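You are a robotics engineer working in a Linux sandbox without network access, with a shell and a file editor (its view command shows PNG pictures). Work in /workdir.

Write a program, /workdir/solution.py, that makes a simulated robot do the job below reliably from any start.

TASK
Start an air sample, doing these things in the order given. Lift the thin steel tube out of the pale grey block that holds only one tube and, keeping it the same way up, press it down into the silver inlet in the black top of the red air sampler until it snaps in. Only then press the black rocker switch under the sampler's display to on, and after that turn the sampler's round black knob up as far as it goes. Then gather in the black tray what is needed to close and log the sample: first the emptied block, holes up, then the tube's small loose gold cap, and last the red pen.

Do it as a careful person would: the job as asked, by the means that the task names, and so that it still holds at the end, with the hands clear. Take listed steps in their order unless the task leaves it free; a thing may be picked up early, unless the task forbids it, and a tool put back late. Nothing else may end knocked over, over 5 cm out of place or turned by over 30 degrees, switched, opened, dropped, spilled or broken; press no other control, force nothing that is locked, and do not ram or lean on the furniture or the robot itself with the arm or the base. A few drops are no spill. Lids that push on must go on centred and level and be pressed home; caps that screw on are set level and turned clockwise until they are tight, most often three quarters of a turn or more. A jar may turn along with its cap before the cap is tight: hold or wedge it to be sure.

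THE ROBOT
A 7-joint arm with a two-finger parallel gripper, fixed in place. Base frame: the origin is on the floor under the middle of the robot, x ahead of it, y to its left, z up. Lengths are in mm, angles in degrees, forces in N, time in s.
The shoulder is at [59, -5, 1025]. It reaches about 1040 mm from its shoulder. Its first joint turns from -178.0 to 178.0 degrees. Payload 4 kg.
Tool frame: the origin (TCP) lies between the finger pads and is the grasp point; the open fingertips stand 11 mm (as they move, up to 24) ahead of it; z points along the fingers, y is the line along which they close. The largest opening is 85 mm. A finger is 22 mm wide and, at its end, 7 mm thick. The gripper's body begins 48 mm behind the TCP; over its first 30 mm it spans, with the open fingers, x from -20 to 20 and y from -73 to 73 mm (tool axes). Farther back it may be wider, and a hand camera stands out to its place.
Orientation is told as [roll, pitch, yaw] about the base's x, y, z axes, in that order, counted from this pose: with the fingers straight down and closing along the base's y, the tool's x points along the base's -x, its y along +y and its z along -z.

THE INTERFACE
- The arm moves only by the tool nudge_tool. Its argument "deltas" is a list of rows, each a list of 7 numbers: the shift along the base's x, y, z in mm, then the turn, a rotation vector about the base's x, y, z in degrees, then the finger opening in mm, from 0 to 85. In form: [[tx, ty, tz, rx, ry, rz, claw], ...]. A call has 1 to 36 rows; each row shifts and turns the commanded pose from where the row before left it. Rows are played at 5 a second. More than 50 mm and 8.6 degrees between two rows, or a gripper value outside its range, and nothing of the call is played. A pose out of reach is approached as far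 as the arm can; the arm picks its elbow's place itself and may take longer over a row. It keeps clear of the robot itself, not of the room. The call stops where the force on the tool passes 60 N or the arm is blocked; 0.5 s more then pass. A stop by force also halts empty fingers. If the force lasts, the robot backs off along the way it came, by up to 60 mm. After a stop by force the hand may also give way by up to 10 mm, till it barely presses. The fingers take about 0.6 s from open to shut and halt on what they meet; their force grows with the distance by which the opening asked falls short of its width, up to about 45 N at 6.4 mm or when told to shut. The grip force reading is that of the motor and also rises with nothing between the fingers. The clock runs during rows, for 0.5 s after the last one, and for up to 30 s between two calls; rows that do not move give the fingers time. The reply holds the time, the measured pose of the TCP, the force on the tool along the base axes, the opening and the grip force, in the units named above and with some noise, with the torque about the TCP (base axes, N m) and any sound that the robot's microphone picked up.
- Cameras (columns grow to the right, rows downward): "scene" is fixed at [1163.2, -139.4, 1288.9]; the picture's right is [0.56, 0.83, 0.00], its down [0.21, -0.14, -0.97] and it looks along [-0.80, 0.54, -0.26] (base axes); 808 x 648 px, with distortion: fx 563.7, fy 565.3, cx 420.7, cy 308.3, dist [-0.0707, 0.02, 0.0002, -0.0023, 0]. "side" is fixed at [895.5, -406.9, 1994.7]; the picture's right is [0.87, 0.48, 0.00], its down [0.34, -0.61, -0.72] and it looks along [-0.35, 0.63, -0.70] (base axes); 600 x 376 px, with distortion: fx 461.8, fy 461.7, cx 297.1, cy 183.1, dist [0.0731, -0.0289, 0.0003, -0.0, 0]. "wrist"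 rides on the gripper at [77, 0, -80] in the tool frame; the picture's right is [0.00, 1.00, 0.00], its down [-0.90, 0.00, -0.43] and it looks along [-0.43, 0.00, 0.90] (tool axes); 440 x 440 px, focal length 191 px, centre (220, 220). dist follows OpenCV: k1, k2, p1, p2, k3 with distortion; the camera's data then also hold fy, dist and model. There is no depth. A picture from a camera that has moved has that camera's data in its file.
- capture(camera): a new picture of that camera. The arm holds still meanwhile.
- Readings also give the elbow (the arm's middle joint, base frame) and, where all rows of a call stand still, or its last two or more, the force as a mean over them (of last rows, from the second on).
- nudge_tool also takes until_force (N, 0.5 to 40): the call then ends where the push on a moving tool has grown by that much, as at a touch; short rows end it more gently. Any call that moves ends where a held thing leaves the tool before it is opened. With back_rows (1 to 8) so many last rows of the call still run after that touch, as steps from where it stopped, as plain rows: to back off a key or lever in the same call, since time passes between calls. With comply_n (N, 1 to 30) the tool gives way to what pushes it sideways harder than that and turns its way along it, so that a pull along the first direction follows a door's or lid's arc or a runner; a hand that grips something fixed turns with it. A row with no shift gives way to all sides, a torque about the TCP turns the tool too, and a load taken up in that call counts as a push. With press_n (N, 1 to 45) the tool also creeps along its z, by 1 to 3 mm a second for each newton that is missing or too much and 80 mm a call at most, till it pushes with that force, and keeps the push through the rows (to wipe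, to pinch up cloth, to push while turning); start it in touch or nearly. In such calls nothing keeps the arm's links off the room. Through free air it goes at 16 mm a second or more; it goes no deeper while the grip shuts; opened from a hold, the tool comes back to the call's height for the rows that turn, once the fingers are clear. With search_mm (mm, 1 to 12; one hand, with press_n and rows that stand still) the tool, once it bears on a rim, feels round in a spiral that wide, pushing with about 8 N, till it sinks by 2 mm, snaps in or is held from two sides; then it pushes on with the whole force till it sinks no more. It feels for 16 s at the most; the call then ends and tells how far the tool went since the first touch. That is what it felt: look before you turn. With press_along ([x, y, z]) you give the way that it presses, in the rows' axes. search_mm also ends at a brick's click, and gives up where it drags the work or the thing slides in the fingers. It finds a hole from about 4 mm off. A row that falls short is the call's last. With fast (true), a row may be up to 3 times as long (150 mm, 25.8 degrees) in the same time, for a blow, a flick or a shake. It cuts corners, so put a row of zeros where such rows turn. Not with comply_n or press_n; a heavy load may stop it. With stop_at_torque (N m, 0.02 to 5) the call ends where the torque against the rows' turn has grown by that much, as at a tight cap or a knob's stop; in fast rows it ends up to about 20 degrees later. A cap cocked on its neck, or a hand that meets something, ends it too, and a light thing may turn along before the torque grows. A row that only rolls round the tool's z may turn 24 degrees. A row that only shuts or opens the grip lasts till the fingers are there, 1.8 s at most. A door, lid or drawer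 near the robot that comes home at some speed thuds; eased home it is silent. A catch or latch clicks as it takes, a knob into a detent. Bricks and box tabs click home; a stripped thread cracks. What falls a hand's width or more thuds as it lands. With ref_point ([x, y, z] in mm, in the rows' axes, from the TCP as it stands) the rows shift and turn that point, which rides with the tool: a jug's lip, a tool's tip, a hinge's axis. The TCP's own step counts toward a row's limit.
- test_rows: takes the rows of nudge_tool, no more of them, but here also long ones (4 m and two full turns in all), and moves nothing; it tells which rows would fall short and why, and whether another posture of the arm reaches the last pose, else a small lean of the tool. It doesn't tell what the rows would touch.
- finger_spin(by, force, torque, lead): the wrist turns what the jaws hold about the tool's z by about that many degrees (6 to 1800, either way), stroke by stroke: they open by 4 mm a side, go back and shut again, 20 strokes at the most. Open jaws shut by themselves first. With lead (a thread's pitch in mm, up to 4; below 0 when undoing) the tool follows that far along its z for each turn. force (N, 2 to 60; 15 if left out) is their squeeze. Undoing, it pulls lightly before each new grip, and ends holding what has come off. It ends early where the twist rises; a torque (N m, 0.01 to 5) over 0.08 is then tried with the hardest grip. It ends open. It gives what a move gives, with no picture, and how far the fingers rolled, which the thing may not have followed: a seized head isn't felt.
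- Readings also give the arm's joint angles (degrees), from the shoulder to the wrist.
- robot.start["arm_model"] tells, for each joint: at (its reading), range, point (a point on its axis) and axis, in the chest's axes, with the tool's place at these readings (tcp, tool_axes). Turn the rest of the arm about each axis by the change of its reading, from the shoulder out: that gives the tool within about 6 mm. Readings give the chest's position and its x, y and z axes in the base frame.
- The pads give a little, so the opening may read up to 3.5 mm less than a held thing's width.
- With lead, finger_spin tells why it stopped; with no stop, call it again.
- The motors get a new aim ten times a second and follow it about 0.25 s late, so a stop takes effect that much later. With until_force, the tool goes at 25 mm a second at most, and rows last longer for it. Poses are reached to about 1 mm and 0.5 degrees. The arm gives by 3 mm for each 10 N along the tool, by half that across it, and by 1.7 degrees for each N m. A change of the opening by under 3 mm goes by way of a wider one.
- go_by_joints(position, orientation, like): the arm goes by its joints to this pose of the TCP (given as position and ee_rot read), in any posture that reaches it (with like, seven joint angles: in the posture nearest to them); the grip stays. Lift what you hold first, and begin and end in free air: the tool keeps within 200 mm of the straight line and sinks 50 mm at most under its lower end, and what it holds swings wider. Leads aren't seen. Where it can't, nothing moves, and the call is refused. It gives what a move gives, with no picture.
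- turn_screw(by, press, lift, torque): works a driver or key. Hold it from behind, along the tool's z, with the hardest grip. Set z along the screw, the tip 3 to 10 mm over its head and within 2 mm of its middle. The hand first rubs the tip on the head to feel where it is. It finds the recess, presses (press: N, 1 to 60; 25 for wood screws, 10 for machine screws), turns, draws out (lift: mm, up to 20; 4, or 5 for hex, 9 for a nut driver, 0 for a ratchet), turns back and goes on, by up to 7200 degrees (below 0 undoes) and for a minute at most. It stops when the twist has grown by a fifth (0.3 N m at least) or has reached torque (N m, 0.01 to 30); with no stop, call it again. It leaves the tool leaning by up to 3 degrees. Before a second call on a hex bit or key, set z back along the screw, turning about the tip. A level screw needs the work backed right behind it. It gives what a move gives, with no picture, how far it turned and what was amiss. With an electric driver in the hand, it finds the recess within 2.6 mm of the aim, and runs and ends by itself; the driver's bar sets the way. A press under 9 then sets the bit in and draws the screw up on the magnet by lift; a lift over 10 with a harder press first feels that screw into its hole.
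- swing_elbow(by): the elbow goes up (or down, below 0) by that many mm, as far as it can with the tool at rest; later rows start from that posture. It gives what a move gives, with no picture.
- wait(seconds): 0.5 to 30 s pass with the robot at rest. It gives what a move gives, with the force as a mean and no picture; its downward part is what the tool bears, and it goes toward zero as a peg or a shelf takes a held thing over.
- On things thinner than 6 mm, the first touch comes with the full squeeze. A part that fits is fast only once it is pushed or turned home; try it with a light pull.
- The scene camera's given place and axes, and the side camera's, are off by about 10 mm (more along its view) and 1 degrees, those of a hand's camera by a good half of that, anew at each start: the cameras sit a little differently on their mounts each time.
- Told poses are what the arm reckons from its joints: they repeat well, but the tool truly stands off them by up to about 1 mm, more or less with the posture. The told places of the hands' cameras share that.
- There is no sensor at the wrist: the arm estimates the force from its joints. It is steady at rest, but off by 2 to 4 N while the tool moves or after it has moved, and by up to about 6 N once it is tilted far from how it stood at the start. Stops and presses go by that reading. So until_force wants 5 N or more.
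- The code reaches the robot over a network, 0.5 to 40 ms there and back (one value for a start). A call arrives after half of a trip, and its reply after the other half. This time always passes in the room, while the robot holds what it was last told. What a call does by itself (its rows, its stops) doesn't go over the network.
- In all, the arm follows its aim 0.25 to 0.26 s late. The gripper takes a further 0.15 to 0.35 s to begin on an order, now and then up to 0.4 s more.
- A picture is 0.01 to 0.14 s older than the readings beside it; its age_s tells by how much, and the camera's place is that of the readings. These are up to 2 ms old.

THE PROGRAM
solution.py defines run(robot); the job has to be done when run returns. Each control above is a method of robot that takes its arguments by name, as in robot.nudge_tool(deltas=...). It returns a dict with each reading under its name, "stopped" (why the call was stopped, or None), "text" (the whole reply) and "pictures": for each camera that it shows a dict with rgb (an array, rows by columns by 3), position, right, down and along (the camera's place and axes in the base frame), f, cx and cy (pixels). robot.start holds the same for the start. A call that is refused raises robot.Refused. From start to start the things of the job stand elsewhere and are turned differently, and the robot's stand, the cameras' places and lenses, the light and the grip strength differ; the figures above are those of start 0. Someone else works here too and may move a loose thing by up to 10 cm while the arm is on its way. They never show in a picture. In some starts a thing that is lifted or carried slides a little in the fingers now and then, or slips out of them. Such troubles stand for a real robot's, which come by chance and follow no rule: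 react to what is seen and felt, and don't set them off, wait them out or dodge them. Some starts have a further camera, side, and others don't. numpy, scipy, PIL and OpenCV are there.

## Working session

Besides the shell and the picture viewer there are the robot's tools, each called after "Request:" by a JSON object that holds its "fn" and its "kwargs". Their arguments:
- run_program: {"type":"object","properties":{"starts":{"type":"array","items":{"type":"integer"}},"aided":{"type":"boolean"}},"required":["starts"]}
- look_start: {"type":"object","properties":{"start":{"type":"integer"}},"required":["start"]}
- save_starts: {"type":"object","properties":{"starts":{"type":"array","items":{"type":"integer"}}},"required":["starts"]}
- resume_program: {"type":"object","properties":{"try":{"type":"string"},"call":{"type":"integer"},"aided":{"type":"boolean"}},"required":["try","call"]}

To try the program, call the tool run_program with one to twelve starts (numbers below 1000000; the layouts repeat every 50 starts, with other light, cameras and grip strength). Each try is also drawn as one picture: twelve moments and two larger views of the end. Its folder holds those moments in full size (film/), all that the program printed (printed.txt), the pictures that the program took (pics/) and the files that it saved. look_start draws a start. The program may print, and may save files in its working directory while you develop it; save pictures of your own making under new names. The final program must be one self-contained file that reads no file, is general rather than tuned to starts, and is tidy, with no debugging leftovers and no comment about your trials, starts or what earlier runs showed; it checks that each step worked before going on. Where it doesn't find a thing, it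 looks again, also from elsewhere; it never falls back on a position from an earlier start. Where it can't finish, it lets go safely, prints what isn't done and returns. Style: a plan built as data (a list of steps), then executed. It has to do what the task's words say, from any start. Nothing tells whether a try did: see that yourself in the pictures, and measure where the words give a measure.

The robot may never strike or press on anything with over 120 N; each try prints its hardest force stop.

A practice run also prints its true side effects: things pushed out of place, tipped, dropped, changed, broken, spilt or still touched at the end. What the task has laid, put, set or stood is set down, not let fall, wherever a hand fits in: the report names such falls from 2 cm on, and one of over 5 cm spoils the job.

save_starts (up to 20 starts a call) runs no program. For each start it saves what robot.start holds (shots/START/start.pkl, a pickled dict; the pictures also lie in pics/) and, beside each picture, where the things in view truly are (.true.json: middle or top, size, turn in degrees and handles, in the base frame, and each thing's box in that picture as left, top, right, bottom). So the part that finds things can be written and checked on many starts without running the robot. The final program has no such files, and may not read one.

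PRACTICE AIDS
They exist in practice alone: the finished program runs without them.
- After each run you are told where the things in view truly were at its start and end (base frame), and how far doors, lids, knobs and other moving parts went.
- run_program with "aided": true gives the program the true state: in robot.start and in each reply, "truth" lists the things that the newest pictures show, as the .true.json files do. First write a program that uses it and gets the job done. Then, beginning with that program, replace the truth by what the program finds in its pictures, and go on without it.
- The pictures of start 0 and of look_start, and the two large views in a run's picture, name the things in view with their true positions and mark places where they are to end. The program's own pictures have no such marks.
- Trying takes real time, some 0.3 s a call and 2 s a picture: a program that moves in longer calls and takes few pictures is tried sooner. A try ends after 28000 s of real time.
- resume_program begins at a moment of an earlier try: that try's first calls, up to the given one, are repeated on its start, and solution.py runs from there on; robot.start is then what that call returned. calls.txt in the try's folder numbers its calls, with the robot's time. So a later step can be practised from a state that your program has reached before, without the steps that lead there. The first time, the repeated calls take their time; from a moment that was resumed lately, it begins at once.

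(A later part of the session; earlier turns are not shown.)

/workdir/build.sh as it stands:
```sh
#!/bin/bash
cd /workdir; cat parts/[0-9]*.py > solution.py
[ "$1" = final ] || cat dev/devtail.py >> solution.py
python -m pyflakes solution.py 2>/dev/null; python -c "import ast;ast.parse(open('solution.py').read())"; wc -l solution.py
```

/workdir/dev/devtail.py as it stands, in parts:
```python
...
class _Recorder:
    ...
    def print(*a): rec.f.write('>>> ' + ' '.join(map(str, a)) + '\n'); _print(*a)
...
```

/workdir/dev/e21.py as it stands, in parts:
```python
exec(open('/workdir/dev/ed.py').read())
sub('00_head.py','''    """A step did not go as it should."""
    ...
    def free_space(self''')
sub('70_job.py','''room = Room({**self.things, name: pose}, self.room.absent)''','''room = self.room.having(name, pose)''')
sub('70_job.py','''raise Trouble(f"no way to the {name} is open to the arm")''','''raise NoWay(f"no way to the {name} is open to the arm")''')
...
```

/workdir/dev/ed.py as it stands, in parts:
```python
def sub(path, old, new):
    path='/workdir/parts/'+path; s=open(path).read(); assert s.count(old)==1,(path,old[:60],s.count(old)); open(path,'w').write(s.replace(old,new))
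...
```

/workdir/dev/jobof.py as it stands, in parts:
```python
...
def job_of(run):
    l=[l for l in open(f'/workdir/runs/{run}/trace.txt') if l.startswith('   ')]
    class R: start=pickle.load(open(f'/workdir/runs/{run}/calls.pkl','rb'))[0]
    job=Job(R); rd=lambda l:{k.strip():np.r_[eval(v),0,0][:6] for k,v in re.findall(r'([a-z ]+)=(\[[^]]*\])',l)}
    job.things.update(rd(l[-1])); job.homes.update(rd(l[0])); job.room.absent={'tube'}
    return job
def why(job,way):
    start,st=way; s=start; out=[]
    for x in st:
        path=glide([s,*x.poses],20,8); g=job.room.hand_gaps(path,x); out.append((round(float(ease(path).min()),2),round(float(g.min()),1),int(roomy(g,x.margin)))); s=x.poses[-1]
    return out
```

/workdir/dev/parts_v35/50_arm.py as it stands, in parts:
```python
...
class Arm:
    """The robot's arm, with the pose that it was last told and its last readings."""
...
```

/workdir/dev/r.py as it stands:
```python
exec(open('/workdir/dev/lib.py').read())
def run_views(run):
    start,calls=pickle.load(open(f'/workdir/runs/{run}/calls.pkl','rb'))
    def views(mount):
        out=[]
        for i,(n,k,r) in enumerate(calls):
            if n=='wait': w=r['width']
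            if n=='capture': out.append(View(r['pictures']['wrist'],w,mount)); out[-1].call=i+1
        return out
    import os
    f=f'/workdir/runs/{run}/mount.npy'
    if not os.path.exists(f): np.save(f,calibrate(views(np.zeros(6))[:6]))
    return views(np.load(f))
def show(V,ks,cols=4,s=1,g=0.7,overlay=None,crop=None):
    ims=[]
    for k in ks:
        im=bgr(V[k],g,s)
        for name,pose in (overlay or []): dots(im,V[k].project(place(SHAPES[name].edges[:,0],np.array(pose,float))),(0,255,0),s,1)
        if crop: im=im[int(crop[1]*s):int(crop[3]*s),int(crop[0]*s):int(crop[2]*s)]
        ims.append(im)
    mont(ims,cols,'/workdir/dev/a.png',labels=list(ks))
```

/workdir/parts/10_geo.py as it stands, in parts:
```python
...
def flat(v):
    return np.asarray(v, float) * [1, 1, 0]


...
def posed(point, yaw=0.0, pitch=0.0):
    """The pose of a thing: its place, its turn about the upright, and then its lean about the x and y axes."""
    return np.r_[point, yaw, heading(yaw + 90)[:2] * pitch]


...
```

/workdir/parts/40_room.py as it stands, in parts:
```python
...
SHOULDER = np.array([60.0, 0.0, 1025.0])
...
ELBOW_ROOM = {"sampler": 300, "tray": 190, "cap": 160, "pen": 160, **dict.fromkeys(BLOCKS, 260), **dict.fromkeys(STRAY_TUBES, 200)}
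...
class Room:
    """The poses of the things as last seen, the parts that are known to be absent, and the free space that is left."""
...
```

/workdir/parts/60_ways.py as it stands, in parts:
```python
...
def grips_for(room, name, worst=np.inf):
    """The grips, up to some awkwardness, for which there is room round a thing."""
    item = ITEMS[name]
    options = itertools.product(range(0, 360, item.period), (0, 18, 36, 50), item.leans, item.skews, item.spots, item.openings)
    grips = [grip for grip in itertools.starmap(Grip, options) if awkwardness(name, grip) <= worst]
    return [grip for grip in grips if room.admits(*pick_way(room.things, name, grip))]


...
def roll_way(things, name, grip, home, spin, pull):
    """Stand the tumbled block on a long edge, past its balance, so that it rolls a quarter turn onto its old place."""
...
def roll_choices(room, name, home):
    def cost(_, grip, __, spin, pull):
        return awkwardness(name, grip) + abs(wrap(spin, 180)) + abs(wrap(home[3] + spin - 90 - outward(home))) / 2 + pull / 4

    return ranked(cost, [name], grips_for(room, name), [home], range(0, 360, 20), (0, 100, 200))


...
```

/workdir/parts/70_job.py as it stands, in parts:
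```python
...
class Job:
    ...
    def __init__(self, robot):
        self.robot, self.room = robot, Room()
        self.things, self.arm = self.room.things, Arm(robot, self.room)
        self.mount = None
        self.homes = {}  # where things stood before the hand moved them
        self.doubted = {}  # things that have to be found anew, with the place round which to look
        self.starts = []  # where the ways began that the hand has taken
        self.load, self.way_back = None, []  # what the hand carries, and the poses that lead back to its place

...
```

```bash
cd /workdir && cat parts/60_ways.py
```

```text
# ---------------------------------------------------------------- ways to handle the things
#
# A way is a start pose and the stretches that follow it, worked out from the things' poses and a few choices.
# The lists of choices hold the easiest first.

Way = namedtuple("Way", "start stretches")
TUBE_GRIP = 64.0
TUBES = ("tube", "seated tube", *STRAY_TUBES)

# height: of the fingertips above the thing's underside; period: of its symmetry; spots: where along it it may be
# gripped; leans and skews: how far the hand may be turned off it, about a level and an upright axis, since it lines
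# up with the fingers; slots: its possible places in the tray, as (x, y, yaw).
Item = namedtuple("Item", "width height period spots openings leans skews slots", defaults=((0,), (0,), ()))
ITEMS = {
    "block": Item(42, 8.0, 180, (0, 25, -25), (62, 51), leans=(0, 12, -12, 22, -22),
                  slots=[(0, 32, 0), (0, -32, 0), (58, 0, 90), (-58, 0, 90)]),
    "tipped block": Item(30, 22.0, 180, (0, 25, -25), (50, 39)),
    "upturned block": Item(42, 15.0, 180, (0, 25, -25), (62, 51)),
    "cap": Item(11, 2.5, 60, (0, 7, -7), (36, 20), skews=(0, 28), slots=[(x, 0, yaw) for x in (90, -90, 45, -45) for yaw in (30, 0)]),
    "pen": Item(10, 2.0, 180, (14, -8, 36, -28, 56), (32, 19),
                slots=[(0, y, 0) for y in (38, -38, 55, -55)] + [(x, 0, 90) for x in (15, -15, 60, -60)]),
    "lying tube": Item(TUBE_WIDTH, 0.3, 180, (8, -15, 30), (30, 18), skews=(0, 30, -30, 55, -55),
                       slots=[(0, 0, yaw) for yaw in range(0, 180, 30)]),
}


class Grip(namedtuple("Grip", "side tilt lean skew spot opening")):
    @property
    def point(self):
        return heading(self.side % 180) * self.spot


def ranked(cost, *options):
    return sorted(itertools.product(*options), key=lambda choice: cost(*choice))


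def outward(point):
    return bearing(point[:3] - SHOULDER)


def stepped_back(tool, back, up):
    return tool.shifted(Z * up - unit(flat(tool.axes[:, 2])) * back)


def fingertips_at(point, azimuth, tilt, opening):
    """The tool with the lowest edge of its fingertips at a point."""
    axes = aim(azimuth, tilt)
    return Tool(point + axes @ [11, 0, -fingertip(opening)], axes)


def pinch(azimuth, tilt, width, height):
    """The tool gripping a low thing that stands at the origin, with its fingertips at a height."""
    return fingertips_at(Z * height + heading(azimuth) * (19 * np.sin(np.radians(tilt)) ** 2 - 11), azimuth, tilt, width)


def on_face(tool, control, sampler):
    """A tool pose given over a control as if the sampler's face were level, in the base frame."""
    return Tool(FACE @ tool.at + control, FACE @ tool.axes).placed(sampler)


def seating(things, held, at_inlet, rise, lifted):
    """The stretches that take the tube on to the inlet, seat it and leave it; held is the tool's pose on the tube."""
    inlet = place(INLET, things["sampler"])
    seat = held.placed(posed(inlet, outward(inlet) + at_inlet))
    above, load = seat.shifted(Z * 35), (np.linspace(0 * Z, Z * TUBE_LENGTH, 6) - held.at) @ held.axes
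    via = Tool(at_height(above.at + rise * (lifted[-1].at - above.at), above.at[2] + 10), above.axes)
    return [Stretch([*lifted, via, above], TUBE_WIDTH, 14, TUBES, load),
            Stretch([seat], TUBE_WIDTH, 2, TUBES),
            Stretch([stepped_back(seat, 110, 25)], 40, 2, TUBES)]


def tube_way(things, tilt, at_foot, at_inlet, rise, away):
    """Grip the upright tube from the side, carry it upright and seat it."""
    foot, lift = (things["standing tube"][:3], 15) if "standing tube" in things else (place(TUBE_FOOT, things["block"]), 45)
    held = Tool(Z * TUBE_GRIP, aim(0, tilt)).backed(6)
    grasp = held.placed(posed(foot, outward(foot) + at_foot))
    clear = grasp.shifted(Z * (lift + 10) + heading(bearing(foot - things["sampler"][:3])) * away)
    return Way(stepped_back(grasp, 100, 30), [
        Stretch([grasp], 40, 2, TUBES),
        Stretch([grasp.shifted(Z * lift)], TUBE_WIDTH, 2, TUBES),
        *seating(things, held, at_inlet, rise, [clear, clear.shifted(Z * (60 - lift))])])


TUBE_CHOICES = ranked(lambda tilt, at_foot, at_inlet, rise, away: 2 * abs(tilt - 72) + abs(at_foot) + abs(at_inlet) + 30 * rise + away,
                      (70, 80, 60, 50), (0, 20, -20, 40, -40, 60, -60), (0, 20, -20), (0.5, 0.75, 1, 1.2), (0, 70))


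def lying_tube_way(things, tilt, at_inlet, rise, away):
    """Pinch the lying tube from above, raise it with its gold end down and seat it."""
    pose, sampler = things["lying tube"], things["sampler"]
    held = Tool(Z * TUBE_GRIP, aim(0, tilt)).backed(fingertip(TUBE_WIDTH) - 3.2 + 11 * abs(np.cos(np.radians(tilt))))
    grasp = held.turned(Y, 91, 0 * Z).shifted([-TUBE_LENGTH / 2, 0, 5]).placed(pose)
    clear = grasp.shifted(Z * 80 + heading(bearing(pose - sampler)) * away)
    turned = clear.turned(Z, wrap(outward(sampler) + at_inlet - pose[3]), clear.at).shifted(Z * 40)
    return Way(grasp.backed(105), [
        Stretch([grasp], 26, 0, TUBES),
        Stretch([grasp.shifted(Z * 70)], TUBE_WIDTH, 0, TUBES),
        *seating(things, held, at_inlet, rise, [clear, turned])])


LYING_TUBE_CHOICES = ranked(lambda tilt, at_inlet, rise, away: 3 * abs(tilt - 86) + abs(at_inlet) + 30 * rise + away / 5,
                            (86, 78, 70, 94, 102), (0, 25, -25), (0.6, 1, 1.3), (0, 80))


def nut_way(things, swing, flat_side, tilt, home):
    """Grip the nut of the inlet by two of its flats and walk the sampler round, rocking it onto one foot at a time."""
    sampler, own = things["sampler"], ["body", "seated tube"]
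    azimuth, count = sampler[3] + flat_side, int(abs(swing) / 10) + 1
    grasp = fingertips_at(place(INLET - Z * 6, sampler) + heading(azimuth) * 3, azimuth, tilt, NUT_WIDTH)
    held, walk, stride = grasp.within(sampler), [grasp], swing / count

    def pivoted(leg):
        return posed(place((heading(leg) - heading(leg + stride)) * FOOT_RADIUS, sampler), sampler[3] + stride)

    for _ in range(count):
        leg = min(LEGS, key=lambda leg: np.linalg.norm(pivoted(leg)[:2] - home[:2]))
        foot = place(heading(leg) * FOOT_RADIUS, sampler)
        rocked = walk[-1].turned(heading(sampler[3] + leg + 90), 2, foot)
        sampler = pivoted(leg)
        walk += [rocked, rocked.turned(Z, stride, foot), held.placed(sampler)]
    return Way(grasp.shifted(Z * 30).backed(50), [
        Stretch([grasp.shifted(Z * 10), grasp], 36, 2, own),
        Stretch(walk, 36, 2, own),
        Stretch([walk[-1].shifted(Z * 10), walk[-1].shifted(Z * 30).backed(50)], 36, 2, own)])


def nut_choices(sampler, swing, home):
    def cost(part, flat_side, tilt, _):
        return 3 * abs(swing - part) + abs(wrap(sampler[3] + flat_side + part / 2 - outward(sampler))) + abs(tilt - 55)

    return ranked(cost, {np.clip(swing, -most, most) for most in (90, 60, 30, 15)}, range(0, 360, 60), (55, 60, 48), [home])


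def rocker_way(things, azimuth, tilt, room):
    """Push the upper end of the rocker in with the shut fingertips."""
    def at_depth(height):
        edge = Y * (7 + 7 * abs(np.cos(np.radians(azimuth))))
        return on_face(fingertips_at(edge + Z * height, azimuth, tilt, 0), ROCKER, things["sampler"])

    return Way(at_depth(24 + room / 2).backed(30 + room / 2), [
        Stretch([at_depth(24)], 0, 4), Stretch([at_depth(9)], 0, 4, ["rocker"]), Stretch([at_depth(24)], 0, 4, ["rocker"])])


ROCKER_CHOICES = ranked(lambda azimuth, tilt, room: abs(azimuth + 90) / 3 + abs(tilt - 30) - room / 4,
                        range(-195, 16, 15), (15, 30, 45, 55, 63, 70, 75), (80, 10))


def knob_grip(things, azimuth, tilt):
    return on_face(pinch(azimuth, tilt, KNOB_WIDTH, 4.5 + tilt / 22), KNOB, things["sampler"])


def knob_way(things, azimuth, tilt, stroke, room):
    """Reach round the knob and go through one clockwise stroke."""
    arc = [knob_grip(things, azimuth - angle, tilt) for angle in np.linspace(0, stroke, stroke // 5 + 1)]
    out = heading(things["sampler"][3] - 90) * (10 + room / 2)
    return Way(arc[0].backed(45 + room / 4).shifted(out), [Stretch([arc[0].backed(30), arc[0]], 48, 2, ["knob"]), Stretch(arc, 48, 2, ["knob"])])


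KNOB_CHOICES = ranked(lambda azimuth, tilt, stroke, room: tilt / 3 - stroke - room / 4,
                      range(-180, 180, 12), (0, 20, 40, 55, 65, 72, 78, 84), (95, 64, 38, 24), (80, 0))


def in_slot(tray, name, slot, end):
    yaw = tray[3] + slot[2] + end
    return posed(place([*slot[:2], TRAY_FLOOR], tray) - heading(yaw) * box_of(name)[:, 0].mean(), yaw)


def lies_in(tray, name, pose):
    return np.all(np.abs(local(place(corners_of(box_of(name)), pose), tray)[:, :2]) < TRAY_HALF)


def holding(name, grip):
    """The tool's pose in the frame of a thing that it holds."""
    return pinch(grip.side, grip.tilt, ITEMS[name].width, ITEMS[name].height).shifted(grip.point)


def pick_way(things, name, grip):
    """Grip a thing from above and lift it."""
    item = ITEMS[name]
    grasp = holding(name, grip).turned(heading(grip.side), grip.lean, Z * 15).turned(Z, grip.skew, grip.point)
    grasp = grasp.shifted(Z * 0.4 * abs(grip.lean)).placed(things[name])
    return Way(grasp.backed(105), [
        Stretch([grasp], grip.opening + 0.6 * abs(grip.skew), min(1.5 - item.height * 0.1, item.height - 0.5)),
        Stretch([grasp.shifted(Z * (72 + abs(grip.lean) / 2))], item.width, 1, [name])])


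def grips_for(room, name, worst=np.inf):
    """The grips, up to some awkwardness, for which there is room round a thing."""
    item = ITEMS[name]
    options = itertools.product(range(0, 360, item.period), (0, 18, 36, 50), item.leans, item.skews, item.spots, item.openings)
    grips = [grip for grip in itertools.starmap(Grip, options) if awkwardness(name, grip) <= worst]
    return [grip for grip in grips if room.admits(*pick_way(room.things, name, grip))]


def awkwardness(name, grip):
    item = ITEMS[name]
    off_middle = (item.spots.index(grip.spot) + 1) // 2
    return grip.tilt + 4 * abs(grip.lean) + 2 * abs(grip.skew) + 23 * off_middle + 2 * (item.openings[0] - grip.opening)


def carry_way(things, name, grip, hover, release, pull, dip=0):
    """Pick a thing up, carry it, bent toward the robot by pull and lower by dip away from the tray, and let go of it."""
    start, (reach, lift) = pick_way(things, name, grip)
    held, width = holding(name, grip), ITEMS[name].width
    load, lifted = (box_points(box_of(name), 12) - held.at) @ held.axes, lift.poses[-1]
    via = lifted.shifted((0.3 - pull / 700) * (hover[0].at - lifted.at) - heading(outward(things[name])) * pull)
    path = glide([lifted, via, hover[0]], 29, 6.9)
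    beside_tray = (np.abs(local(path.carries(load), things["tray"])[..., :2]) - TRAY_HALF).max(-1).min(-1)
    lifted, *onward = map(Tool, path.at - np.outer(np.clip(beside_tray - 35, 0, dip), Z), path.axes)
    return Way(start, [
        reach,
        lift._replace(poses=[lifted]),
        Stretch([*onward, *hover[1:]], width, 12, [name], load),
        Stretch([release], width + 14, 3, [name], load + Z @ release.axes * 2),
        Stretch([release.backed(110)], width + 14, 3, [name])])


def gather_way(things, name, grip, slot, end, pull, dip):
    release = holding(name, grip).placed(in_slot(things["tray"], name, slot, end))
    return carry_way(things, name, grip, [release.shifted(Z * 70)], release, pull, dip)


def gather_choices(room, name):
    """The choices for a thing, by how little the hand leans and turns."""
    item, pose, tray = ITEMS[name], room.things[name], room.things["tray"]
    to_thing, to_tray = outward(pose), outward(tray)

    def cost(_, grip, slot, end, pull, dip):
        first, last = pose[3] + grip.side, tray[3] + slot[2] + end + grip.side
        turning = abs(wrap(first - to_thing)) + abs(wrap(last - to_tray)) + abs(wrap(last - first))
        return turning / 8 + awkwardness(name, grip) + pull / 4 + 2 * item.slots.index(slot) - dip / 3

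    return ranked(cost, [name], grips_for(room, name), item.slots, range(0, 360, item.period), (0, 70, 140, 210), (44, 0))


def roll_way(things, name, grip, home, spin, pull):
    """Stand the tumbled block on a long edge, past its balance, so that it rolls a quarter turn onto its old place."""
    (_, half, top), yaw = box_of(name)[1], home[3] + spin
    edge = home[:3] - heading(yaw + 90) * top / 2
    level = holding(name, grip).placed(posed(edge - heading(yaw + 90) * half, yaw))
    release = level.turned(heading(yaw), -bearing([top / 2, half]) - 11, edge).shifted(Z * (2 * half - 28))
    return carry_way(things, name, grip, [level.shifted(Z * 70), release.shifted(Z * 45)], release, pull)


def roll_choices(room, name, home):
    def cost(_, grip, __, spin, pull):
        return awkwardness(name, grip) + abs(wrap(spin, 180)) + abs(wrap(home[3] + spin - 90 - outward(home))) / 2 + pull / 4

    return ranked(cost, [name], grips_for(room, name), [home], range(0, 360, 20), (0, 100, 200))


def drag_way(things, name, shift, side, tilt, lean):
    """Rest the shut fingertips on top of a thing and draw it along."""
    top, pose = Z * box_of(name)[1, 2], things[name]
    touch = fingertips_at(top - heading(side) * 11 * (tilt == 0), side, tilt, 0).turned(heading(side), lean, top).placed(pose)
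    load = (place(box_points(box_of(name), 5) + 3 * Z, pose) - touch.at) @ touch.axes
    return Way(touch.backed(105), [
        Stretch([touch], 0, 0.5, [name]),
        Stretch([touch.shifted(shift)], 0, 0.5, [name], load),
        Stretch([touch.shifted(shift).backed(60)], 0, 0.5, [name])])


def drag_choices(room, name):
    """The choices that draw a thing to where there is room for an easy grip."""
    pose = room.things[name]
    shifts = [heading(outward(pose) + aside) * length for length in (35, 70) for aside in (0, 45, -45, 90, -90, 135, -135, 180)]
    hands = ranked(lambda side, tilt, lean: tilt + 2 * abs(lean) + abs(wrap(pose[3] + side - outward(pose))) / 8,
                   range(0, 360, 90), (0, 18, 36), (0, 20, -20, 35, -35))
    return ((name, shift, *hand) for shift in shifts if grips_for(room.having(name, pose + posed(shift)), name, 18) for hand in hands)


def survey_poses(stations):
    return [Tool(at_height(SHOULDER + heading(azimuth) * radius, z), aim(azimuth, tilt)) for azimuth, radius, z, tilt in stations]


SURVEYS = [survey_poses([(-5, 330, 1280, 32), (35, 330, 1280, 32), (70, 330, 1280, 32),
                         (75, 420, 1280, 58), (40, 420, 1280, 58), (5, 420, 1280, 58)]),
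           survey_poses([(-40, 400, 1200, 40), (-5, 400, 1130, 45), (25, 400, 1130, 45), (55, 400, 1130, 45),
                         (85, 430, 1200, 55), (105, 430, 1280, 50)])]


def lookouts(name, pose):
    """Tool poses from which a thing and its surroundings show, from different sides."""
    if name == "sampler":
        height, stations = 200, [(35, 65, 300), (-35, 65, 300), (15, 50, 330), (-15, 50, 330), (50, 70, 260), (-50, 70, 260)]
    elif name == "inlet":
        height, stations = INLET[2], [(25, 55, 110), (-25, 55, 110), (0, 65, 130), (40, 65, 130), (-40, 65, 130)]
    else:
        height, stations = 0, [(25, 35, 230), (-25, 35, 230), (0, 15, 200), (50, 45, 200), (-50, 45, 200), (0, 50, 280)]
    return [Tool(pose[:3] + Z * height, aim(outward(pose) + aside, tilt)).backed(distance) for aside, tilt, distance in stations]
```

```bash
cd /workdir && cat parts/00_head.py parts/40_room.py parts/50_arm.py; cat dev/x7.py dev/jobof.py
```

```text
"""Start an air sample, then gather the block, the cap and the pen in the tray.

Lengths are in mm, angles in degrees, forces in N. Poses are given in the base frame.
Everything is found with the wrist camera, whose mount is calibrated at the beginning of the job.
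"""
import functools
import itertools
import re
from collections import namedtuple

import cv2
import numpy as np
from scipy.ndimage import map_coordinates
from scipy.optimize import least_squares
from scipy.spatial.transform import Rotation


class Trouble(Exception):
    """A step did not go as it should."""


class NoWay(Trouble):
    """The arm can't get at a thing."""


# ---------------------------------------------------------------- keeping clear

SHOULDER = np.array([60.0, 0.0, 1025.0])
UPPER_ARM, FOREARM, HAND = 420.8, 314.3, 309.4
LEGS, FOOT_RADIUS = (80, 200, 320), 90.0

# part: (the thing it belongs to, upright prisms as (x, y, half x, half y, corner radius, bottom, top) in its frame)
SOLIDS = {
    "stand": ("robot", [(60, 0, 60, 60, 60, 700, 1075), (-58, 160, 30, 30, 30, 700, 1500), (-13, 177, 55, 95, 20, 1495, 1570)]),
    "body": ("sampler", [(0, 0, 99.2, 70.5, 24, 98, SAMPLER_HEIGHT)]),
    "knob": ("sampler", [(40, -78, 17, 9, 0, 157, 191)]),
    "rocker": ("sampler", [(-50, -76, 12, 8, 0, 154, 194)]),
    "legs": ("sampler", [(*heading(leg)[:2] * radius, 12, 12, 12, 82 - radius, 106 - radius) for leg in LEGS for radius in (90, 68, 46)]),
    "seated tube": ("sampler", [(0, 0, 6, 6, 6, SAMPLER_HEIGHT, INLET[2] + TUBE_LENGTH)]),
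    "tube": ("block", [(HOLES[0], 0, 6, 6, 6, 6, 101)]),
    "standing tube": ("standing tube", [(0, 0, 6, 6, 6, 0, 95)]),
    "lying tube": ("lying tube", [(0, 0, 48, 5, 0, 0, 10)]),
    "block": ("block", [(0, 0, 65, 21, 0, 0, 30)]),
    "tipped block": ("tipped block", [(0, 0, 65, 15, 0, 0, 42)]),
    "upturned block": ("upturned block", [(0, 0, 65, 21, 0, 0, 30)]),
    "cap": ("cap", [(0, 0, 6.5, 6.5, 6.5, 0, 12)]),
    "pen": ("pen", [(21.6, 0, 71, 6, 0, 0, 10)]),
    "tray": ("tray", [(0, side * 90, 128, 3, 0, 0, 50) for side in (-1, 1)] + [(side * 125, 0, 3, 93, 0, 0, 50) for side in (-1, 1)]),
}
# Above each height over the bench, how far from the robot the room is taken to be free; the last three hold only
# once the sampler has been found.
HEADROOM = [(0, 470), (380, 790), (0, 630), (70, 680), (110, 745)]
# How far to each side of the line from the robot to a thing the bench is taken to be free of other tall things.
ELBOW_ROOM = {"sampler": 300, "tray": 190, "cap": 160, "pen": 160, **dict.fromkeys(BLOCKS, 260), **dict.fromkeys(STRAY_TUBES, 200)}

# A piece of a planned path: tool poses, the fingers' opening, the least clearance, the parts that may be
# touched, and points (tool frame) of what is held.
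Stretch = namedtuple("Stretch", "poses opening margin touching load", defaults=(2.0, (), ()))
TRANSIT = 18.0


def box_points(box, spacing):
    """Points along the twelve edges of a box."""
    lines = [np.linspace(low, high, int(abs(high - low) / spacing) + 2) for low, high in np.transpose(box)]
    points = np.array(list(itertools.product(*lines)))
    return points[(np.isclose(points, box[0]) | np.isclose(points, box[1])).sum(1) >= 2]


def box_of(name):
    x, y, half_x, half_y, _, bottom, top = SOLIDS[name][1][0]
    return np.array([[x - half_x, y - half_y, bottom], [x + half_x, y + half_y, top]])


@functools.lru_cache(maxsize=None)
def hand_spheres(opening):
    """Spheres (x, y, z, radius) in the tool frame that stand for the hand, from the fingertips to the wrist."""
    faces = [face for part in finger_parts(opening)[:4] for face in (*part, part.mean(0))]
    fingers = [[*point, 0] for face in faces for point in outline(face, 10, 0)[:, 0]]
    fittings = [[[-53, -16, -126], [-30, 16, -88]], [[62, -15, -122], [97, 15, -78]], [[30, -45, -170], [78, 45, -142]]]
    camera = [[*point, 3] for box in fittings for point in box_points(box, 22)]
    return np.unique(fingers + camera + [[0, 0, z, 42] for z in range(-105, -290, -23)] + [[0, 0, -HAND, 64]], axis=0)


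def elbow_place(wrist, swivel):
    """Where the elbow is for a place of the wrist, swung by an angle from its highest place."""
    distance = np.linalg.norm(wrist - SHOULDER, axis=-1, keepdims=True)
    out = (wrist - SHOULDER) / distance
    along = (UPPER_ARM ** 2 - FOREARM ** 2 + distance ** 2) / (2 * distance)
    up = unit(Z - out * out[..., 2:])
    aside = up * np.cos(np.radians(swivel)) + np.cross(out, up) * np.sin(np.radians(swivel))
    return SHOULDER + out * along + aside * np.sqrt(np.maximum(UPPER_ARM ** 2 - along ** 2, 1))


def ease(tool):
    """How far within the arm's reach tool poses are: 0 at the limit, 1 with room to spare."""
    wrist = tool.backed(HAND).at
    distance = np.linalg.norm(wrist - SHOULDER, axis=-1)
    straight = np.max([np.sum(unit(wrist - elbow_place(wrist, swivel)) * tool.axes[..., 2], -1) for swivel in (-35, 0, 35)], 0)
    bend = np.degrees(np.arccos(np.clip(straight, -1, 1)))
    return np.minimum(np.min([(726 - distance) / 80, (distance - 255) / 60, (113 - bend) / 25], 0), 1)


class Room:
    """The poses of the things as last seen, the parts that are known to be absent, and the free space that is left."""

    def __init__(self, things=(), absent=()):
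        self.things, self.absent = dict(things, robot=posed(0 * Z)), set(absent)

    def having(self, name, pose):
        """The room as it would be with a thing at another pose."""
        return Room({**self.things, name: pose}, self.absent)

    def free_space(self, points):
        """How deep points lie in the space near the robot, on the way to a thing of the job or high above the bench."""
        xs, ys, heights = np.moveaxis(points - at_height(SHOULDER, BENCH), -1, 0)
        radii = np.hypot(xs, ys)
        depths = [np.minimum(heights - height, radius - radii) for height, radius in HEADROOM[:5 if "sampler" in self.things else 2]]
        for name in self.things.keys() & ELBOW_ROOM:
            line = flat(self.things[name][:3] - SHOULDER)
            along = unit(line)
            reached = np.clip(xs * along[0] + ys * along[1], 0, line @ along - ELBOW_ROOM[name] / 5)
            depths.append(ELBOW_ROOM[name] - np.hypot(xs - reached * along[0], ys - reached * along[1]))
        return np.minimum(np.max(depths, 0), heights)

    def clearance(self, points, radii, touching=()):
        """The least gap between spheres and the room, for each set of them."""
        gaps = self.free_space(points)
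        for part, (owner, prisms) in SOLIDS.items():
            if owner not in self.things or part in touching or part in self.absent:
                continue
            inside = local(points, self.things[owner])
            reach = max(np.hypot(x, y) + np.hypot(half_x, half_y) for x, y, half_x, half_y, *_ in prisms) + 30 + radii
            near = (np.hypot(inside[..., 0], inside[..., 1]) < reach) & (inside[..., 2] < max(p[-1] for p in prisms) + 30 + radii)
            xs, ys, zs = inside[near].T
            for x, y, half_x, half_y, corner, bottom, top in prisms:
                dx, dy = np.abs(xs - x) - half_x + corner, np.abs(ys - y) - half_y + corner
                level = np.hypot(np.maximum(dx, 0), np.maximum(dy, 0)) + np.minimum(np.maximum(dx, dy), 0) - corner
                upright = np.maximum(bottom - zs, zs - top)
                gap = np.hypot(np.maximum(level, 0), np.maximum(upright, 0)) + np.minimum(np.maximum(level, upright), 0)
                gaps[near] = np.minimum(gaps[near], gap)
        return (gaps - radii).min(-1)

    def hand_gaps(self, tool, stretch):
        spheres = hand_spheres(round(stretch.opening))
        if len(stretch.load):
            spheres = np.vstack([spheres, np.column_stack([stretch.load, np.zeros(len(stretch.load))])])
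        return self.clearance(tool.carries(spheres[:, :3]), spheres[:, 3], stretch.touching)

    def admits(self, start, stretches):
        """A quick test of a path with the hand alone."""
        paths = []
        for stretch in stretches:
            paths.append(glide([start, *stretch.poses], 20, 8))
            start = stretch.poses[-1]
        return (all(ease(path).min() > 0 for path in paths)
                and all(roomy(self.hand_gaps(path, stretch), stretch.margin) for path, stretch in zip(paths, stretches)))


def roomy(gaps, margin):
    """Whether a path keeps its margin; it may begin and end closer to things, if it gets clear of them."""
    ramp = 1.5 * np.arange(len(gaps)) - 1
    wanted = np.min([np.full(len(gaps), margin), gaps[0] + ramp, max(gaps[-1], min(margin, 6) + 1) + ramp[::-1]], 0)
    return bool(np.all(gaps >= wanted))


# ---------------------------------------------------------------- the arm

class Chain:
    """The arm's kinematics, to rehearse moves before they are made."""

    def __init__(self, start):
        model, chest = start["arm_model"], np.array(start["chest position"])
        self.rest, self.limits = np.array(model["at"]), np.array(model["range"]) + [3, -3]
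        self.pivots, self.hinges = np.array(model["point"]) + chest, unit(model["axis"])
        self.tool = Tool(np.array(model["tcp"]) + chest, Rotation.from_matrix(np.transpose(model["tool_axes"])).as_matrix())
        self.cross = np.cross(np.eye(3), self.hinges[:, None])

    def forward(self, joints):
        """The tool's pose, and the joints' pivots and hinges, for one posture or a stack of them."""
        angles = np.radians(joints - self.rest)[..., None, None]
        steps = np.eye(3) + np.sin(angles) * self.cross + (1 - np.cos(angles)) * (self.cross @ self.cross)
        links = np.diff(np.vstack([self.pivots, self.tool.at]), axis=0)
        turned = np.stack(list(itertools.accumulate(np.moveaxis(steps, -3, 0), np.matmul)), -3)
        spans = (turned @ links[..., None])[..., 0]
        ends = self.pivots[0] + np.cumsum(spans, -2)
        return Tool(ends[..., -1, :], turned[..., -1, :, :] @ self.tool.axes), ends - spans, (turned @ self.hinges[..., None])[..., 0]

    def follow(self, joints, path, rounds=2):
        """The postures along a stack of tool poses, with the least joint motion, or None where the arm can't follow."""
        postures = []
        for at, axes in zip(*path):
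            before = joints
            for _ in range(rounds):
                tool, pivots, hinges = self.forward(joints)
                error = np.r_[(at - tool.at) / 1000, np.cross(tool.axes.T, axes.T).sum(0) / 2]
                jacobian = np.hstack([np.cross(hinges, tool.at - pivots) / 1000, hinges])
                joints = joints + np.degrees(jacobian @ np.linalg.solve(jacobian.T @ jacobian + 1e-5 * np.eye(6), error))
            beyond = np.maximum(self.limits[:, 0] - joints, joints - self.limits[:, 1])
            nearing = np.abs(joints - self.limits.mean(1)) > np.abs(before - self.limits.mean(1)) + 0.5
            if np.abs(error).max() > 0.004 or np.abs(joints - before).max() > 15 or np.any((beyond > 3) | (beyond > 0) & nearing):
                return None
            postures.append(joints)
        return np.array(postures)

    def postures(self, tool):
        """Postures that put the tool at a pose, those with a high elbow first."""
        def variants(axes):
            first, middle, last = Rotation.from_matrix(axes).as_euler("ZYZ", degrees=True)
            return wrap(np.array([[first, middle, last], [first + 180, -middle, last + 180]]))

        wrist = tool.backed(HAND).at
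        for swivel in (0, 20, -20, 40, -40):
            elbow = elbow_place(wrist, swivel)
            upper, fore = unit(elbow - SHOULDER), unit(wrist - elbow)
            hinge = unit(np.cross(upper, fore))
            shoulder = min(variants(np.column_stack([np.cross(hinge, upper), hinge, upper])), key=lambda angles: abs(angles[2]))
            wrists = variants(np.array([np.cross(hinge, fore), hinge, fore]) @ tool.axes @ turn(Z, 180))
            for angles in sorted(wrists, key=lambda angles: abs(angles[0]) + abs(angles[2])):
                guess = np.r_[shoulder * [1, 1, -1], np.degrees(np.arccos(upper @ fore)), angles * [-1, 1, -1]]
                found = self.follow(guess, Tool(tool.at[None], tool.axes[None]), 4)
                if found is not None and self.allows(found[0]):
                    yield found[0]

    def allows(self, joints):
        return np.all((joints > self.limits[:, 0]) & (joints < self.limits[:, 1]))

    def gaps(self, room, postures, stretch):
        """The clearance of the hand and of the links in each posture."""
        tool, pivots, _ = self.forward(postures)
        shares = np.linspace(0.45, 2, 12)[:, None]
        shoulder, elbow, wrist = (pivots[:, None, joint] for joint in (1, 3, 5))
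        links = shoulder + np.minimum(shares, 1) * (elbow - shoulder) + np.maximum(shares - 1, 0) * (wrist - elbow)
        return np.minimum(room.hand_gaps(tool, stretch), room.clearance(links, 55.0))

    def rehearse(self, room, joints, stretches):
        """The posture at the end of a path, or None if the arm can't follow it or comes too close to something."""
        for stretch in stretches:
            postures = self.follow(joints, glide([self.forward(joints)[0], *stretch.poses], 14, 4))
            if postures is None or not roomy(self.gaps(room, postures, stretch), stretch.margin):
                return None
            joints = postures[-1]
        return joints

    def route(self, room, start, goal, opening, random):
        """Postures through which the joints can go straight from one posture to another, or None."""
        stretch = Stretch((), opening)

        def clear(a, b):
            return roomy(self.gaps(room, np.linspace(a, b, int(np.abs((b - a) * [3, 3, 2, 2, 1, 1, 0.5]).max() / 4) + 2), stretch), TRANSIT)

        if clear(start, goal):
            return [goal]
        trees = [[[start]], [[goal]]]
        for side in [0, 1] * 70:
            branch = trees[side][random.integers(len(trees[side])) * random.integers(2)]
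            upright = [0, -18 * np.sign(branch[-1][1]), 0, -5, 0, 0, 0]
            via = branch[-1] + random.normal(upright, [12, 12, 8, 15, 15, 20, 10])
            if not (self.allows(via) and self.gaps(room, via[None], stretch)[0] > TRANSIT and clear(branch[-1], via)):
                continue
            trees[side].append(branch + [via])
            for other in trees[1 - side][:-4:-1]:
                if clear(via, other[-1]):
                    whole = branch + [via] + other[::-1]
                    return (whole[::-1] if side else whole)[1:]
        return None


class Arm:
    """The robot's arm, with the pose that it was last told and its last readings."""

    def __init__(self, robot, room):
        self.robot, self.room, self.chain = robot, room, Chain(robot.start)
        self.random = np.random.default_rng(0)
        self.opening, self.sounds = 85.0, []
        self.note(robot.start)
        self.told = self.tool

    def note(self, reply):
        self.tool = Tool(np.array(reply["position"], float),
                         Rotation.from_euler("xyz", reply["ee_rot"], degrees=True).as_matrix() @ FINGERS_DOWN)
        self.joints, self.width, self.stopped = np.array(reply["joint angles"], float), reply["width"], reply["stopped"]
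        for line in reply["text"].splitlines():
            if line.startswith("heard"):
                self.sounds += re.findall("snap|pop|click", line)

    def rows(self, poses, step, angle):
        path = glide([self.told, *poses], step, angle)
        shifts, spins = np.diff(path.at, axis=0), twist(path.axes[:-1], path.axes[1:])
        return np.column_stack([shifts, spins, np.full(len(shifts), self.opening)]).tolist()

    def move(self, *poses, step=35, angle=7, **limits):
        """Move through poses. With a limit on force, tell whether something held the hand up."""
        rows = self.rows(poses, step, angle)
        for first in range(0, len(rows), 36):
            self.note(self.robot.nudge_tool(deltas=rows[first:first + 36], **limits))
            if self.stopped:
                break
        short = np.linalg.norm(self.tool.at - poses[-1].at) > 12 or np.linalg.norm(twist(self.tool.axes, poses[-1].axes)) > 6
        self.told = self.tool if self.stopped or short else poses[-1]
        if limits and ("as was asked" in self.stopped if self.stopped else short):
            return True
        if self.stopped or short:
            raise Trouble(self.stopped or "the arm fell short of its goal")
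        return False

    def grip(self, opening):
        """Open or shut the fingers, and return the width at which they halt."""
        self.opening = float(opening)
        self.note(self.robot.nudge_tool(deltas=[[0, 0, 0, 0, 0, 0, self.opening]] * 2))
        if self.stopped:
            self.told = self.tool
        return self.width

    def can(self, stretches, joints=None):
        return self.chain.rehearse(self.room, self.joints if joints is None else joints, stretches) is not None

    def in_reach(self, poses):
        rows = self.rows(poses, 1000, 60)
        return len(rows) > 36 or "fall short" not in self.robot.test_rows(deltas=rows)["text"]

    def swing(self, route):
        """Go by the joints through postures, in pieces so short that the way between them is known."""
        for goal in route:
            pieces = int(np.abs(goal - self.joints)[:6].max() / 30) + 1
            for joints in np.linspace(self.joints, goal, pieces + 1)[1:]:
                tool = self.chain.forward(joints)[0]
                angles = Rotation.from_matrix(tool.axes @ FINGERS_DOWN).as_euler("xyz", degrees=True)
                try:
                    self.note(self.robot.go_by_joints(position=tool.at.tolist(), orientation=angles.tolist(), like=joints.tolist()))
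                except self.robot.Refused:
                    return False
                self.told = self.tool if self.stopped else tool
                if self.stopped:
                    raise Trouble(self.stopped)
                if np.abs(self.joints - joints).max() > 20:
                    return False
        return True

    def postures_for(self, room, start, stretches):
        """Postures with the tool at a pose, from which the arm can follow a path."""
        there = Stretch((), stretches[0].opening if stretches else self.opening)
        if room.admits(start, stretches) and room.hand_gaps(start, there) > 8:
            for joints in self.chain.postures(start):
                if self.chain.gaps(room, joints[None], there)[0] > 8 and self.chain.rehearse(room, joints, stretches) is not None:
                    yield joints

    def go(self, start, stretches=()):
        """Take the empty hand to a pose, in a posture from which it can follow a path. Tell whether it got there."""
        transit = Stretch([start], self.opening, TRANSIT)
        if self.room.admits(start, stretches) and self.can([transit, *stretches]) and self.in_reach([start]):
            self.move(start)
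            if self.can(stretches):
                return True
        for joints in itertools.islice(self.postures_for(self.room, start, stretches), 3):
            route = self.chain.route(self.room, self.joints, joints, self.opening, self.random)
            if route and self.swing(route) and self.can(stretches):
                return True
        return False




# deliberate drops over the tray's rim (or over the pen, for the block in some starts)
_carry = Job.carry
def _dropping(job, name, lift, onward):
    rng = job.__dict__.setdefault("rng", np.random.default_rng(int(1000 * abs(sum(job.things["tray"][:2]))) % 99991))
    done = job.__dict__.setdefault("dropped", set())
    if name in done or name not in DROPS: return _carry(job, name, lift, onward)
    done.add(name); arm = job.arm
    job.load = name; job.way_back = [arm.told]
    arm.move(*lift, step=10)
    path = glide([arm.told, *onward], 5, 7)
    if name == "block" and rng.random() < 0:
        k = np.argmin(np.linalg.norm((path.at - job.things["pen"][:3])[:, :2], axis=1)); what = "pen"
    else:
        off = rng.uniform(-35, 35); what = f"rim{off:.0f}"
        k = np.argmin(np.abs((np.abs(local(path.at, job.things["tray"])[:, :2]) - TRAY_HALF).max(1) - off))
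    ks = [*range(5, k, 5), k]
    arm.move(*[Tool(path.at[i], path.axes[i]) for i in ks]); arm.grip(arm.width + 30); arm.move(arm.told.shifted(Z * 45)); arm.grip(0)
    raise Trouble("DROPPED ON PURPOSE " + what)
Job.carry = _dropping
DROPS = ("block", "cap", "pen")
_choices = gather_choices
def gather_choices(room, name):
    ch = _choices(room, name)
    if name == "block" and not lies_in(room.things["tray"], name, room.things[name]):
        way = np.abs(local(room.things[name][:3], room.things["tray"])[:2]) / TRAY_HALF
        ch.sort(key=lambda c: (c[2][2] == 90) != (way[1] > way[0]))
    return ch
PLAN[:] = [PLAN[0], PLAN[2], *PLAN[6:]]
exec(open('/workdir/dev/r.py').read())
import re
def job_of(run):
    l=[l for l in open(f'/workdir/runs/{run}/trace.txt') if l.startswith('   ')]
    class R: start=pickle.load(open(f'/workdir/runs/{run}/calls.pkl','rb'))[0]
    job=Job(R); rd=lambda l:{k.strip():np.r_[eval(v),0,0][:6] for k,v in re.findall(r'([a-z ]+)=(\[[^]]*\])',l)}
    job.things.update(rd(l[-1])); job.homes.update(rd(l[0])); job.room.absent={'tube'}
    return job
def why(job,way):
    start,st=way; s=start; out=[]
    for x in st:
        path=glide([s,*x.poses],20,8); g=job.room.hand_gaps(path,x); out.append((round(float(ease(path).min()),2),round(float(g.min()),1),int(roomy(g,x.margin)))); s=x.poses[-1]
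    return out
```

```bash
cd /workdir && ./build.sh && cat > /tmp/a.py <<'E'
exec(open('/workdir/dev/jobof.py').read())
import time,collections
for run in ['037_start5','037_start20']:
    job=job_of(run)
    print(run,{k:np.round(v).tolist() for k,v in job.things.items()}, {k:np.round(v).tolist() for k,v in job.homes.items()})
    name='tipped block'
    if name not in job.things: continue
    g=grips_for(job.room,name); print(len(g),'grips')
    ch=roll_choices(job.room,name,job.homes['block'])
    print(len(ch))
    c=collections.Counter()
    for x in ch[:600]:
        w=why(job,roll_way(job.things,*x))
        c[tuple((a>0,b) for a,_,b in w)]+=1
    for k,v in c.most_common(8): print(v,k)
E
python /tmp/a.py; tail -30 runs/037_start5/printed.txt; ls runs/037_start5
```

```text
1698 solution.py
037_start5 {'robot': [0.0, 0.0, 0.0, 0.0, 0.0, 0.0], 'sampler': [420.0, 646.0, 853.0, 191.0, 0.0, -0.0], 'tray': [453.0, 123.0, 852.0, 125.0, 0.0, 0.0], 'cap': [191.0, 445.0, 852.0, 33.0, 0.0, 0.0], 'pen': [249.0, 307.0, 852.0, 290.0, 0.0, 0.0], 'tipped block': [488.0, 126.0, 856.0, 158.0, 0.0, 0.0]} {'sampler': [420.0, 646.0, 852.0, 191.0, 0.0, 0.0], 'tray': [453.0, 123.0, 852.0, 125.0, 0.0, 0.0], 'block': [7.0, 584.0, 852.0, 214.0, 0.0, 0.0], 'cap': [191.0, 445.0, 852.0, 33.0, 0.0, 0.0], 'pen': [249.0, 307.0, 852.0, 290.0, 0.0, 0.0]}
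38 grips
2052
394 ((True, 1), (True, 1), (True, 0), (True, 0), (True, 1))
93 ((True, 1), (True, 1), (False, 0), (False, 0), (False, 0))
35 ((True, 1), (True, 1), (True, 0), (True, 0), (True, 0))
27 ((True, 1), (True, 1), (False, 0), (True, 0), (True, 0))
21 ((True, 1), (True, 1), (True, 0), (True, 0), (False, 0))
20 ((True, 1), (True, 1), (False, 0), (True, 0), (True, 1))
8 ((True, 1), (True, 1), (True, 0), (True, 0), (False, 1))
1 ((True, 1), (True, 1), (False, 0), (True, 0), (False, 0))
037_start20 {'robot': [0.0, 0.0, 0.0, 0.0, 0.0, 0.0], 'sampler': [370.0, 626.0, 851.0, 39.0, -0.0, 0.0], 'tray': [420.0, 187.0, 852.0, 48.0, 0.0, 0.0], 'cap': [155.0, 480.0, 852.0, 3.0, 0.0, 0.0], 'pen': [223.0, 392.0, 852.0, 29.0, 0.0, 0.0], 'tipped block': [407.0, 402.0, 852.0, 201.0, 0.0, 0.0]} {'sampler': [370.0, 626.0, 852.0, 39.0, 0.0, 0.0], 'tray': [420.0, 187.0, 852.0, 48.0, 0.0, 0.0], 'block': [39.0, 643.0, 852.0, 39.0, 0.0, 0.0], 'cap': [155.0, 480.0, 852.0, 3.0, 0.0, 0.0], 'pen': [223.0, 392.0, 852.0, 29.0, 0.0, 0.0]}
34 grips
1836
275 ((True, 1), (True, 1), (True, 0), (True, 0), (True, 1))
126 ((True, 1), (True, 1), (False, 0), (False, 0), (False, 0))
102 ((True, 1), (True, 1), (False, 0), (True, 0), (True, 1))
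42 ((True, 1), (True, 1), (False, 0), (True, 0), (True, 0))
37 ((True, 1), (True, 1), (True, 0), (True, 0), (True, 0))
14 ((True, 1), (True, 1), (True, 0), (True, 0), (False, 0))
2 ((True, 1), (True, 1), (False, 0), (True, 0), (False, 0))
1 ((True, 1), (True, 1), (True, 0), (True, 0), (False, 1))
put the block in the tray: DROPPED ON PURPOSE rim-31
put the block in the tray: the tipped block had to be drawn clear
put the block in the tray: the tipped block had to be drawn clear
put the block in the tray: the tipped block had to be drawn clear
put the block in the tray: the tipped block had to be drawn clear
put the block in the tray: the tipped block had to be drawn clear
put the block in the tray: the tipped block had to be drawn clear
put the block in the tray: the tipped block had to be drawn clear
put the block in the tray: the tipped block had to be drawn clear
put the block in the tray: the tipped block had to be drawn clear
put the block in the tray: the tipped block had to be drawn clear
put the block in the tray: the tipped block had to be drawn clear
Not done: put the block in the tray; put the cap in the tray; put the pen in the tray; make sure that the tube is still seated; take the hand clear
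calls.pkl
calls.txt
film
film.png
pics
printed.txt
solution.py
trace.txt
```

```bash
cd /workdir && cat dev/ed.py && cat > /tmp/e.py <<'E'
exec(open('/workdir/dev/ed.py').read())
sub('40_room.py','''    """The poses of the things as last seen, the parts that are known to be absent, and the free space that is left."""

    def __init__(self, things=(), absent=()):
        self.things, self.absent = dict(things, robot=posed(0 * Z)), set(absent)
''','''    """The poses of the things as last seen and before they were moved, the parts known to be absent, and the free space."""

    def __init__(self, things=(), homes=(), absent=()):
        self.things, self.homes, self.absent = dict(things, robot=posed(0 * Z)), dict(homes), set(absent)
''')
sub('40_room.py','return Room({**self.things, name: pose}, self.absent)','return Room({**self.things, name: pose}, self.homes, self.absent)')
sub('40_room.py','''        for name in self.things.keys() & ELBOW_ROOM:
            line = flat(self.things[name][:3] - SHOULDER)
''','''        for name, pose in [(name, poses[name]) for poses in (self.things, self.homes) for name in poses.keys() & ELBOW_ROOM]:
            line = flat(pose[:3] - SHOULDER)
''')
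sub('70_job.py','''        self.things, self.arm = self.room.things, Arm(robot, self.room)
        self.mount = None
        self.homes = {}  # where things stood before the hand moved them
''','''        self.things, self.homes, self.arm = self.room.things, self.room.homes, Arm(robot, self.room)
        self.mount = None
''')
E
python /tmp/e.py && ./build.sh && python /tmp/a.py
```

```text
def sub(path, old, new):
    path='/workdir/parts/'+path; s=open(path).read(); assert s.count(old)==1,(path,old[:60],s.count(old)); open(path,'w').write(s.replace(old,new))
def between(path, a, b, new):
    path='/workdir/parts/'+path; s=open(path).read(); i=s.index(a); j=s.index(b,i+1) if b else len(s); open(path,'w').write(s[:i]+new+s[j:])
1697 solution.py
037_start5 {'robot': [0.0, 0.0, 0.0, 0.0, 0.0, 0.0], 'sampler': [420.0, 646.0, 853.0, 191.0, 0.0, -0.0], 'tray': [453.0, 123.0, 852.0, 125.0, 0.0, 0.0], 'cap': [191.0, 445.0, 852.0, 33.0, 0.0, 0.0], 'pen': [249.0, 307.0, 852.0, 290.0, 0.0, 0.0], 'tipped block': [488.0, 126.0, 856.0, 158.0, 0.0, 0.0]} {'sampler': [420.0, 646.0, 852.0, 191.0, 0.0, 0.0], 'tray': [453.0, 123.0, 852.0, 125.0, 0.0, 0.0], 'block': [7.0, 584.0, 852.0, 214.0, 0.0, 0.0], 'cap': [191.0, 445.0, 852.0, 33.0, 0.0, 0.0], 'pen': [249.0, 307.0, 852.0, 290.0, 0.0, 0.0]}
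38 grips
2052
383 ((True, 1), (True, 1), (True, 1), (True, 1), (True, 1))
91 ((True, 1), (True, 1), (False, 0), (False, 0), (False, 0))
31 ((True, 1), (True, 1), (True, 1), (True, 1), (True, 0))
18 ((True, 1), (True, 1), (False, 1), (True, 1), (True, 0))
14 ((True, 1), (True, 1), (True, 0), (True, 1), (True, 1))
14 ((True, 1), (True, 1), (True, 0), (True, 0), (False, 0))
11 ((True, 1), (True, 1), (False, 1), (True, 1), (True, 1))
9 ((True, 1), (True, 1), (False, 0), (True, 1), (True, 0))
037_start20 {'robot': [0.0, 0.0, 0.0, 0.0, 0.0, 0.0], 'sampler': [370.0, 626.0, 851.0, 39.0, -0.0, 0.0], 'tray': [420.0, 187.0, 852.0, 48.0, 0.0, 0.0], 'cap': [155.0, 480.0, 852.0, 3.0, 0.0, 0.0], 'pen': [223.0, 392.0, 852.0, 29.0, 0.0, 0.0], 'tipped block': [407.0, 402.0, 852.0, 201.0, 0.0, 0.0]} {'sampler': [370.0, 626.0, 852.0, 39.0, 0.0, 0.0], 'tray': [420.0, 187.0, 852.0, 48.0, 0.0, 0.0], 'block': [39.0, 643.0, 852.0, 39.0, 0.0, 0.0], 'cap': [155.0, 480.0, 852.0, 3.0, 0.0, 0.0], 'pen': [223.0, 392.0, 852.0, 29.0, 0.0, 0.0]}
34 grips
1836
144 ((True, 1), (True, 1), (True, 1), (True, 1), (True, 1))
126 ((True, 1), (True, 1), (True, 0), (True, 1), (True, 1))
124 ((True, 1), (True, 1), (False, 0), (False, 0), (False, 0))
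65 ((True, 1), (True, 1), (False, 0), (True, 1), (True, 1))
45 ((True, 1), (True, 1), (False, 1), (True, 1), (True, 1))
28 ((True, 1), (True, 1), (False, 0), (True, 0), (True, 0))
26 ((True, 1), (True, 1), (True, 0), (True, 0), (True, 0))
15 ((True, 1), (True, 1), (True, 0), (True, 1), (True, 0))
```

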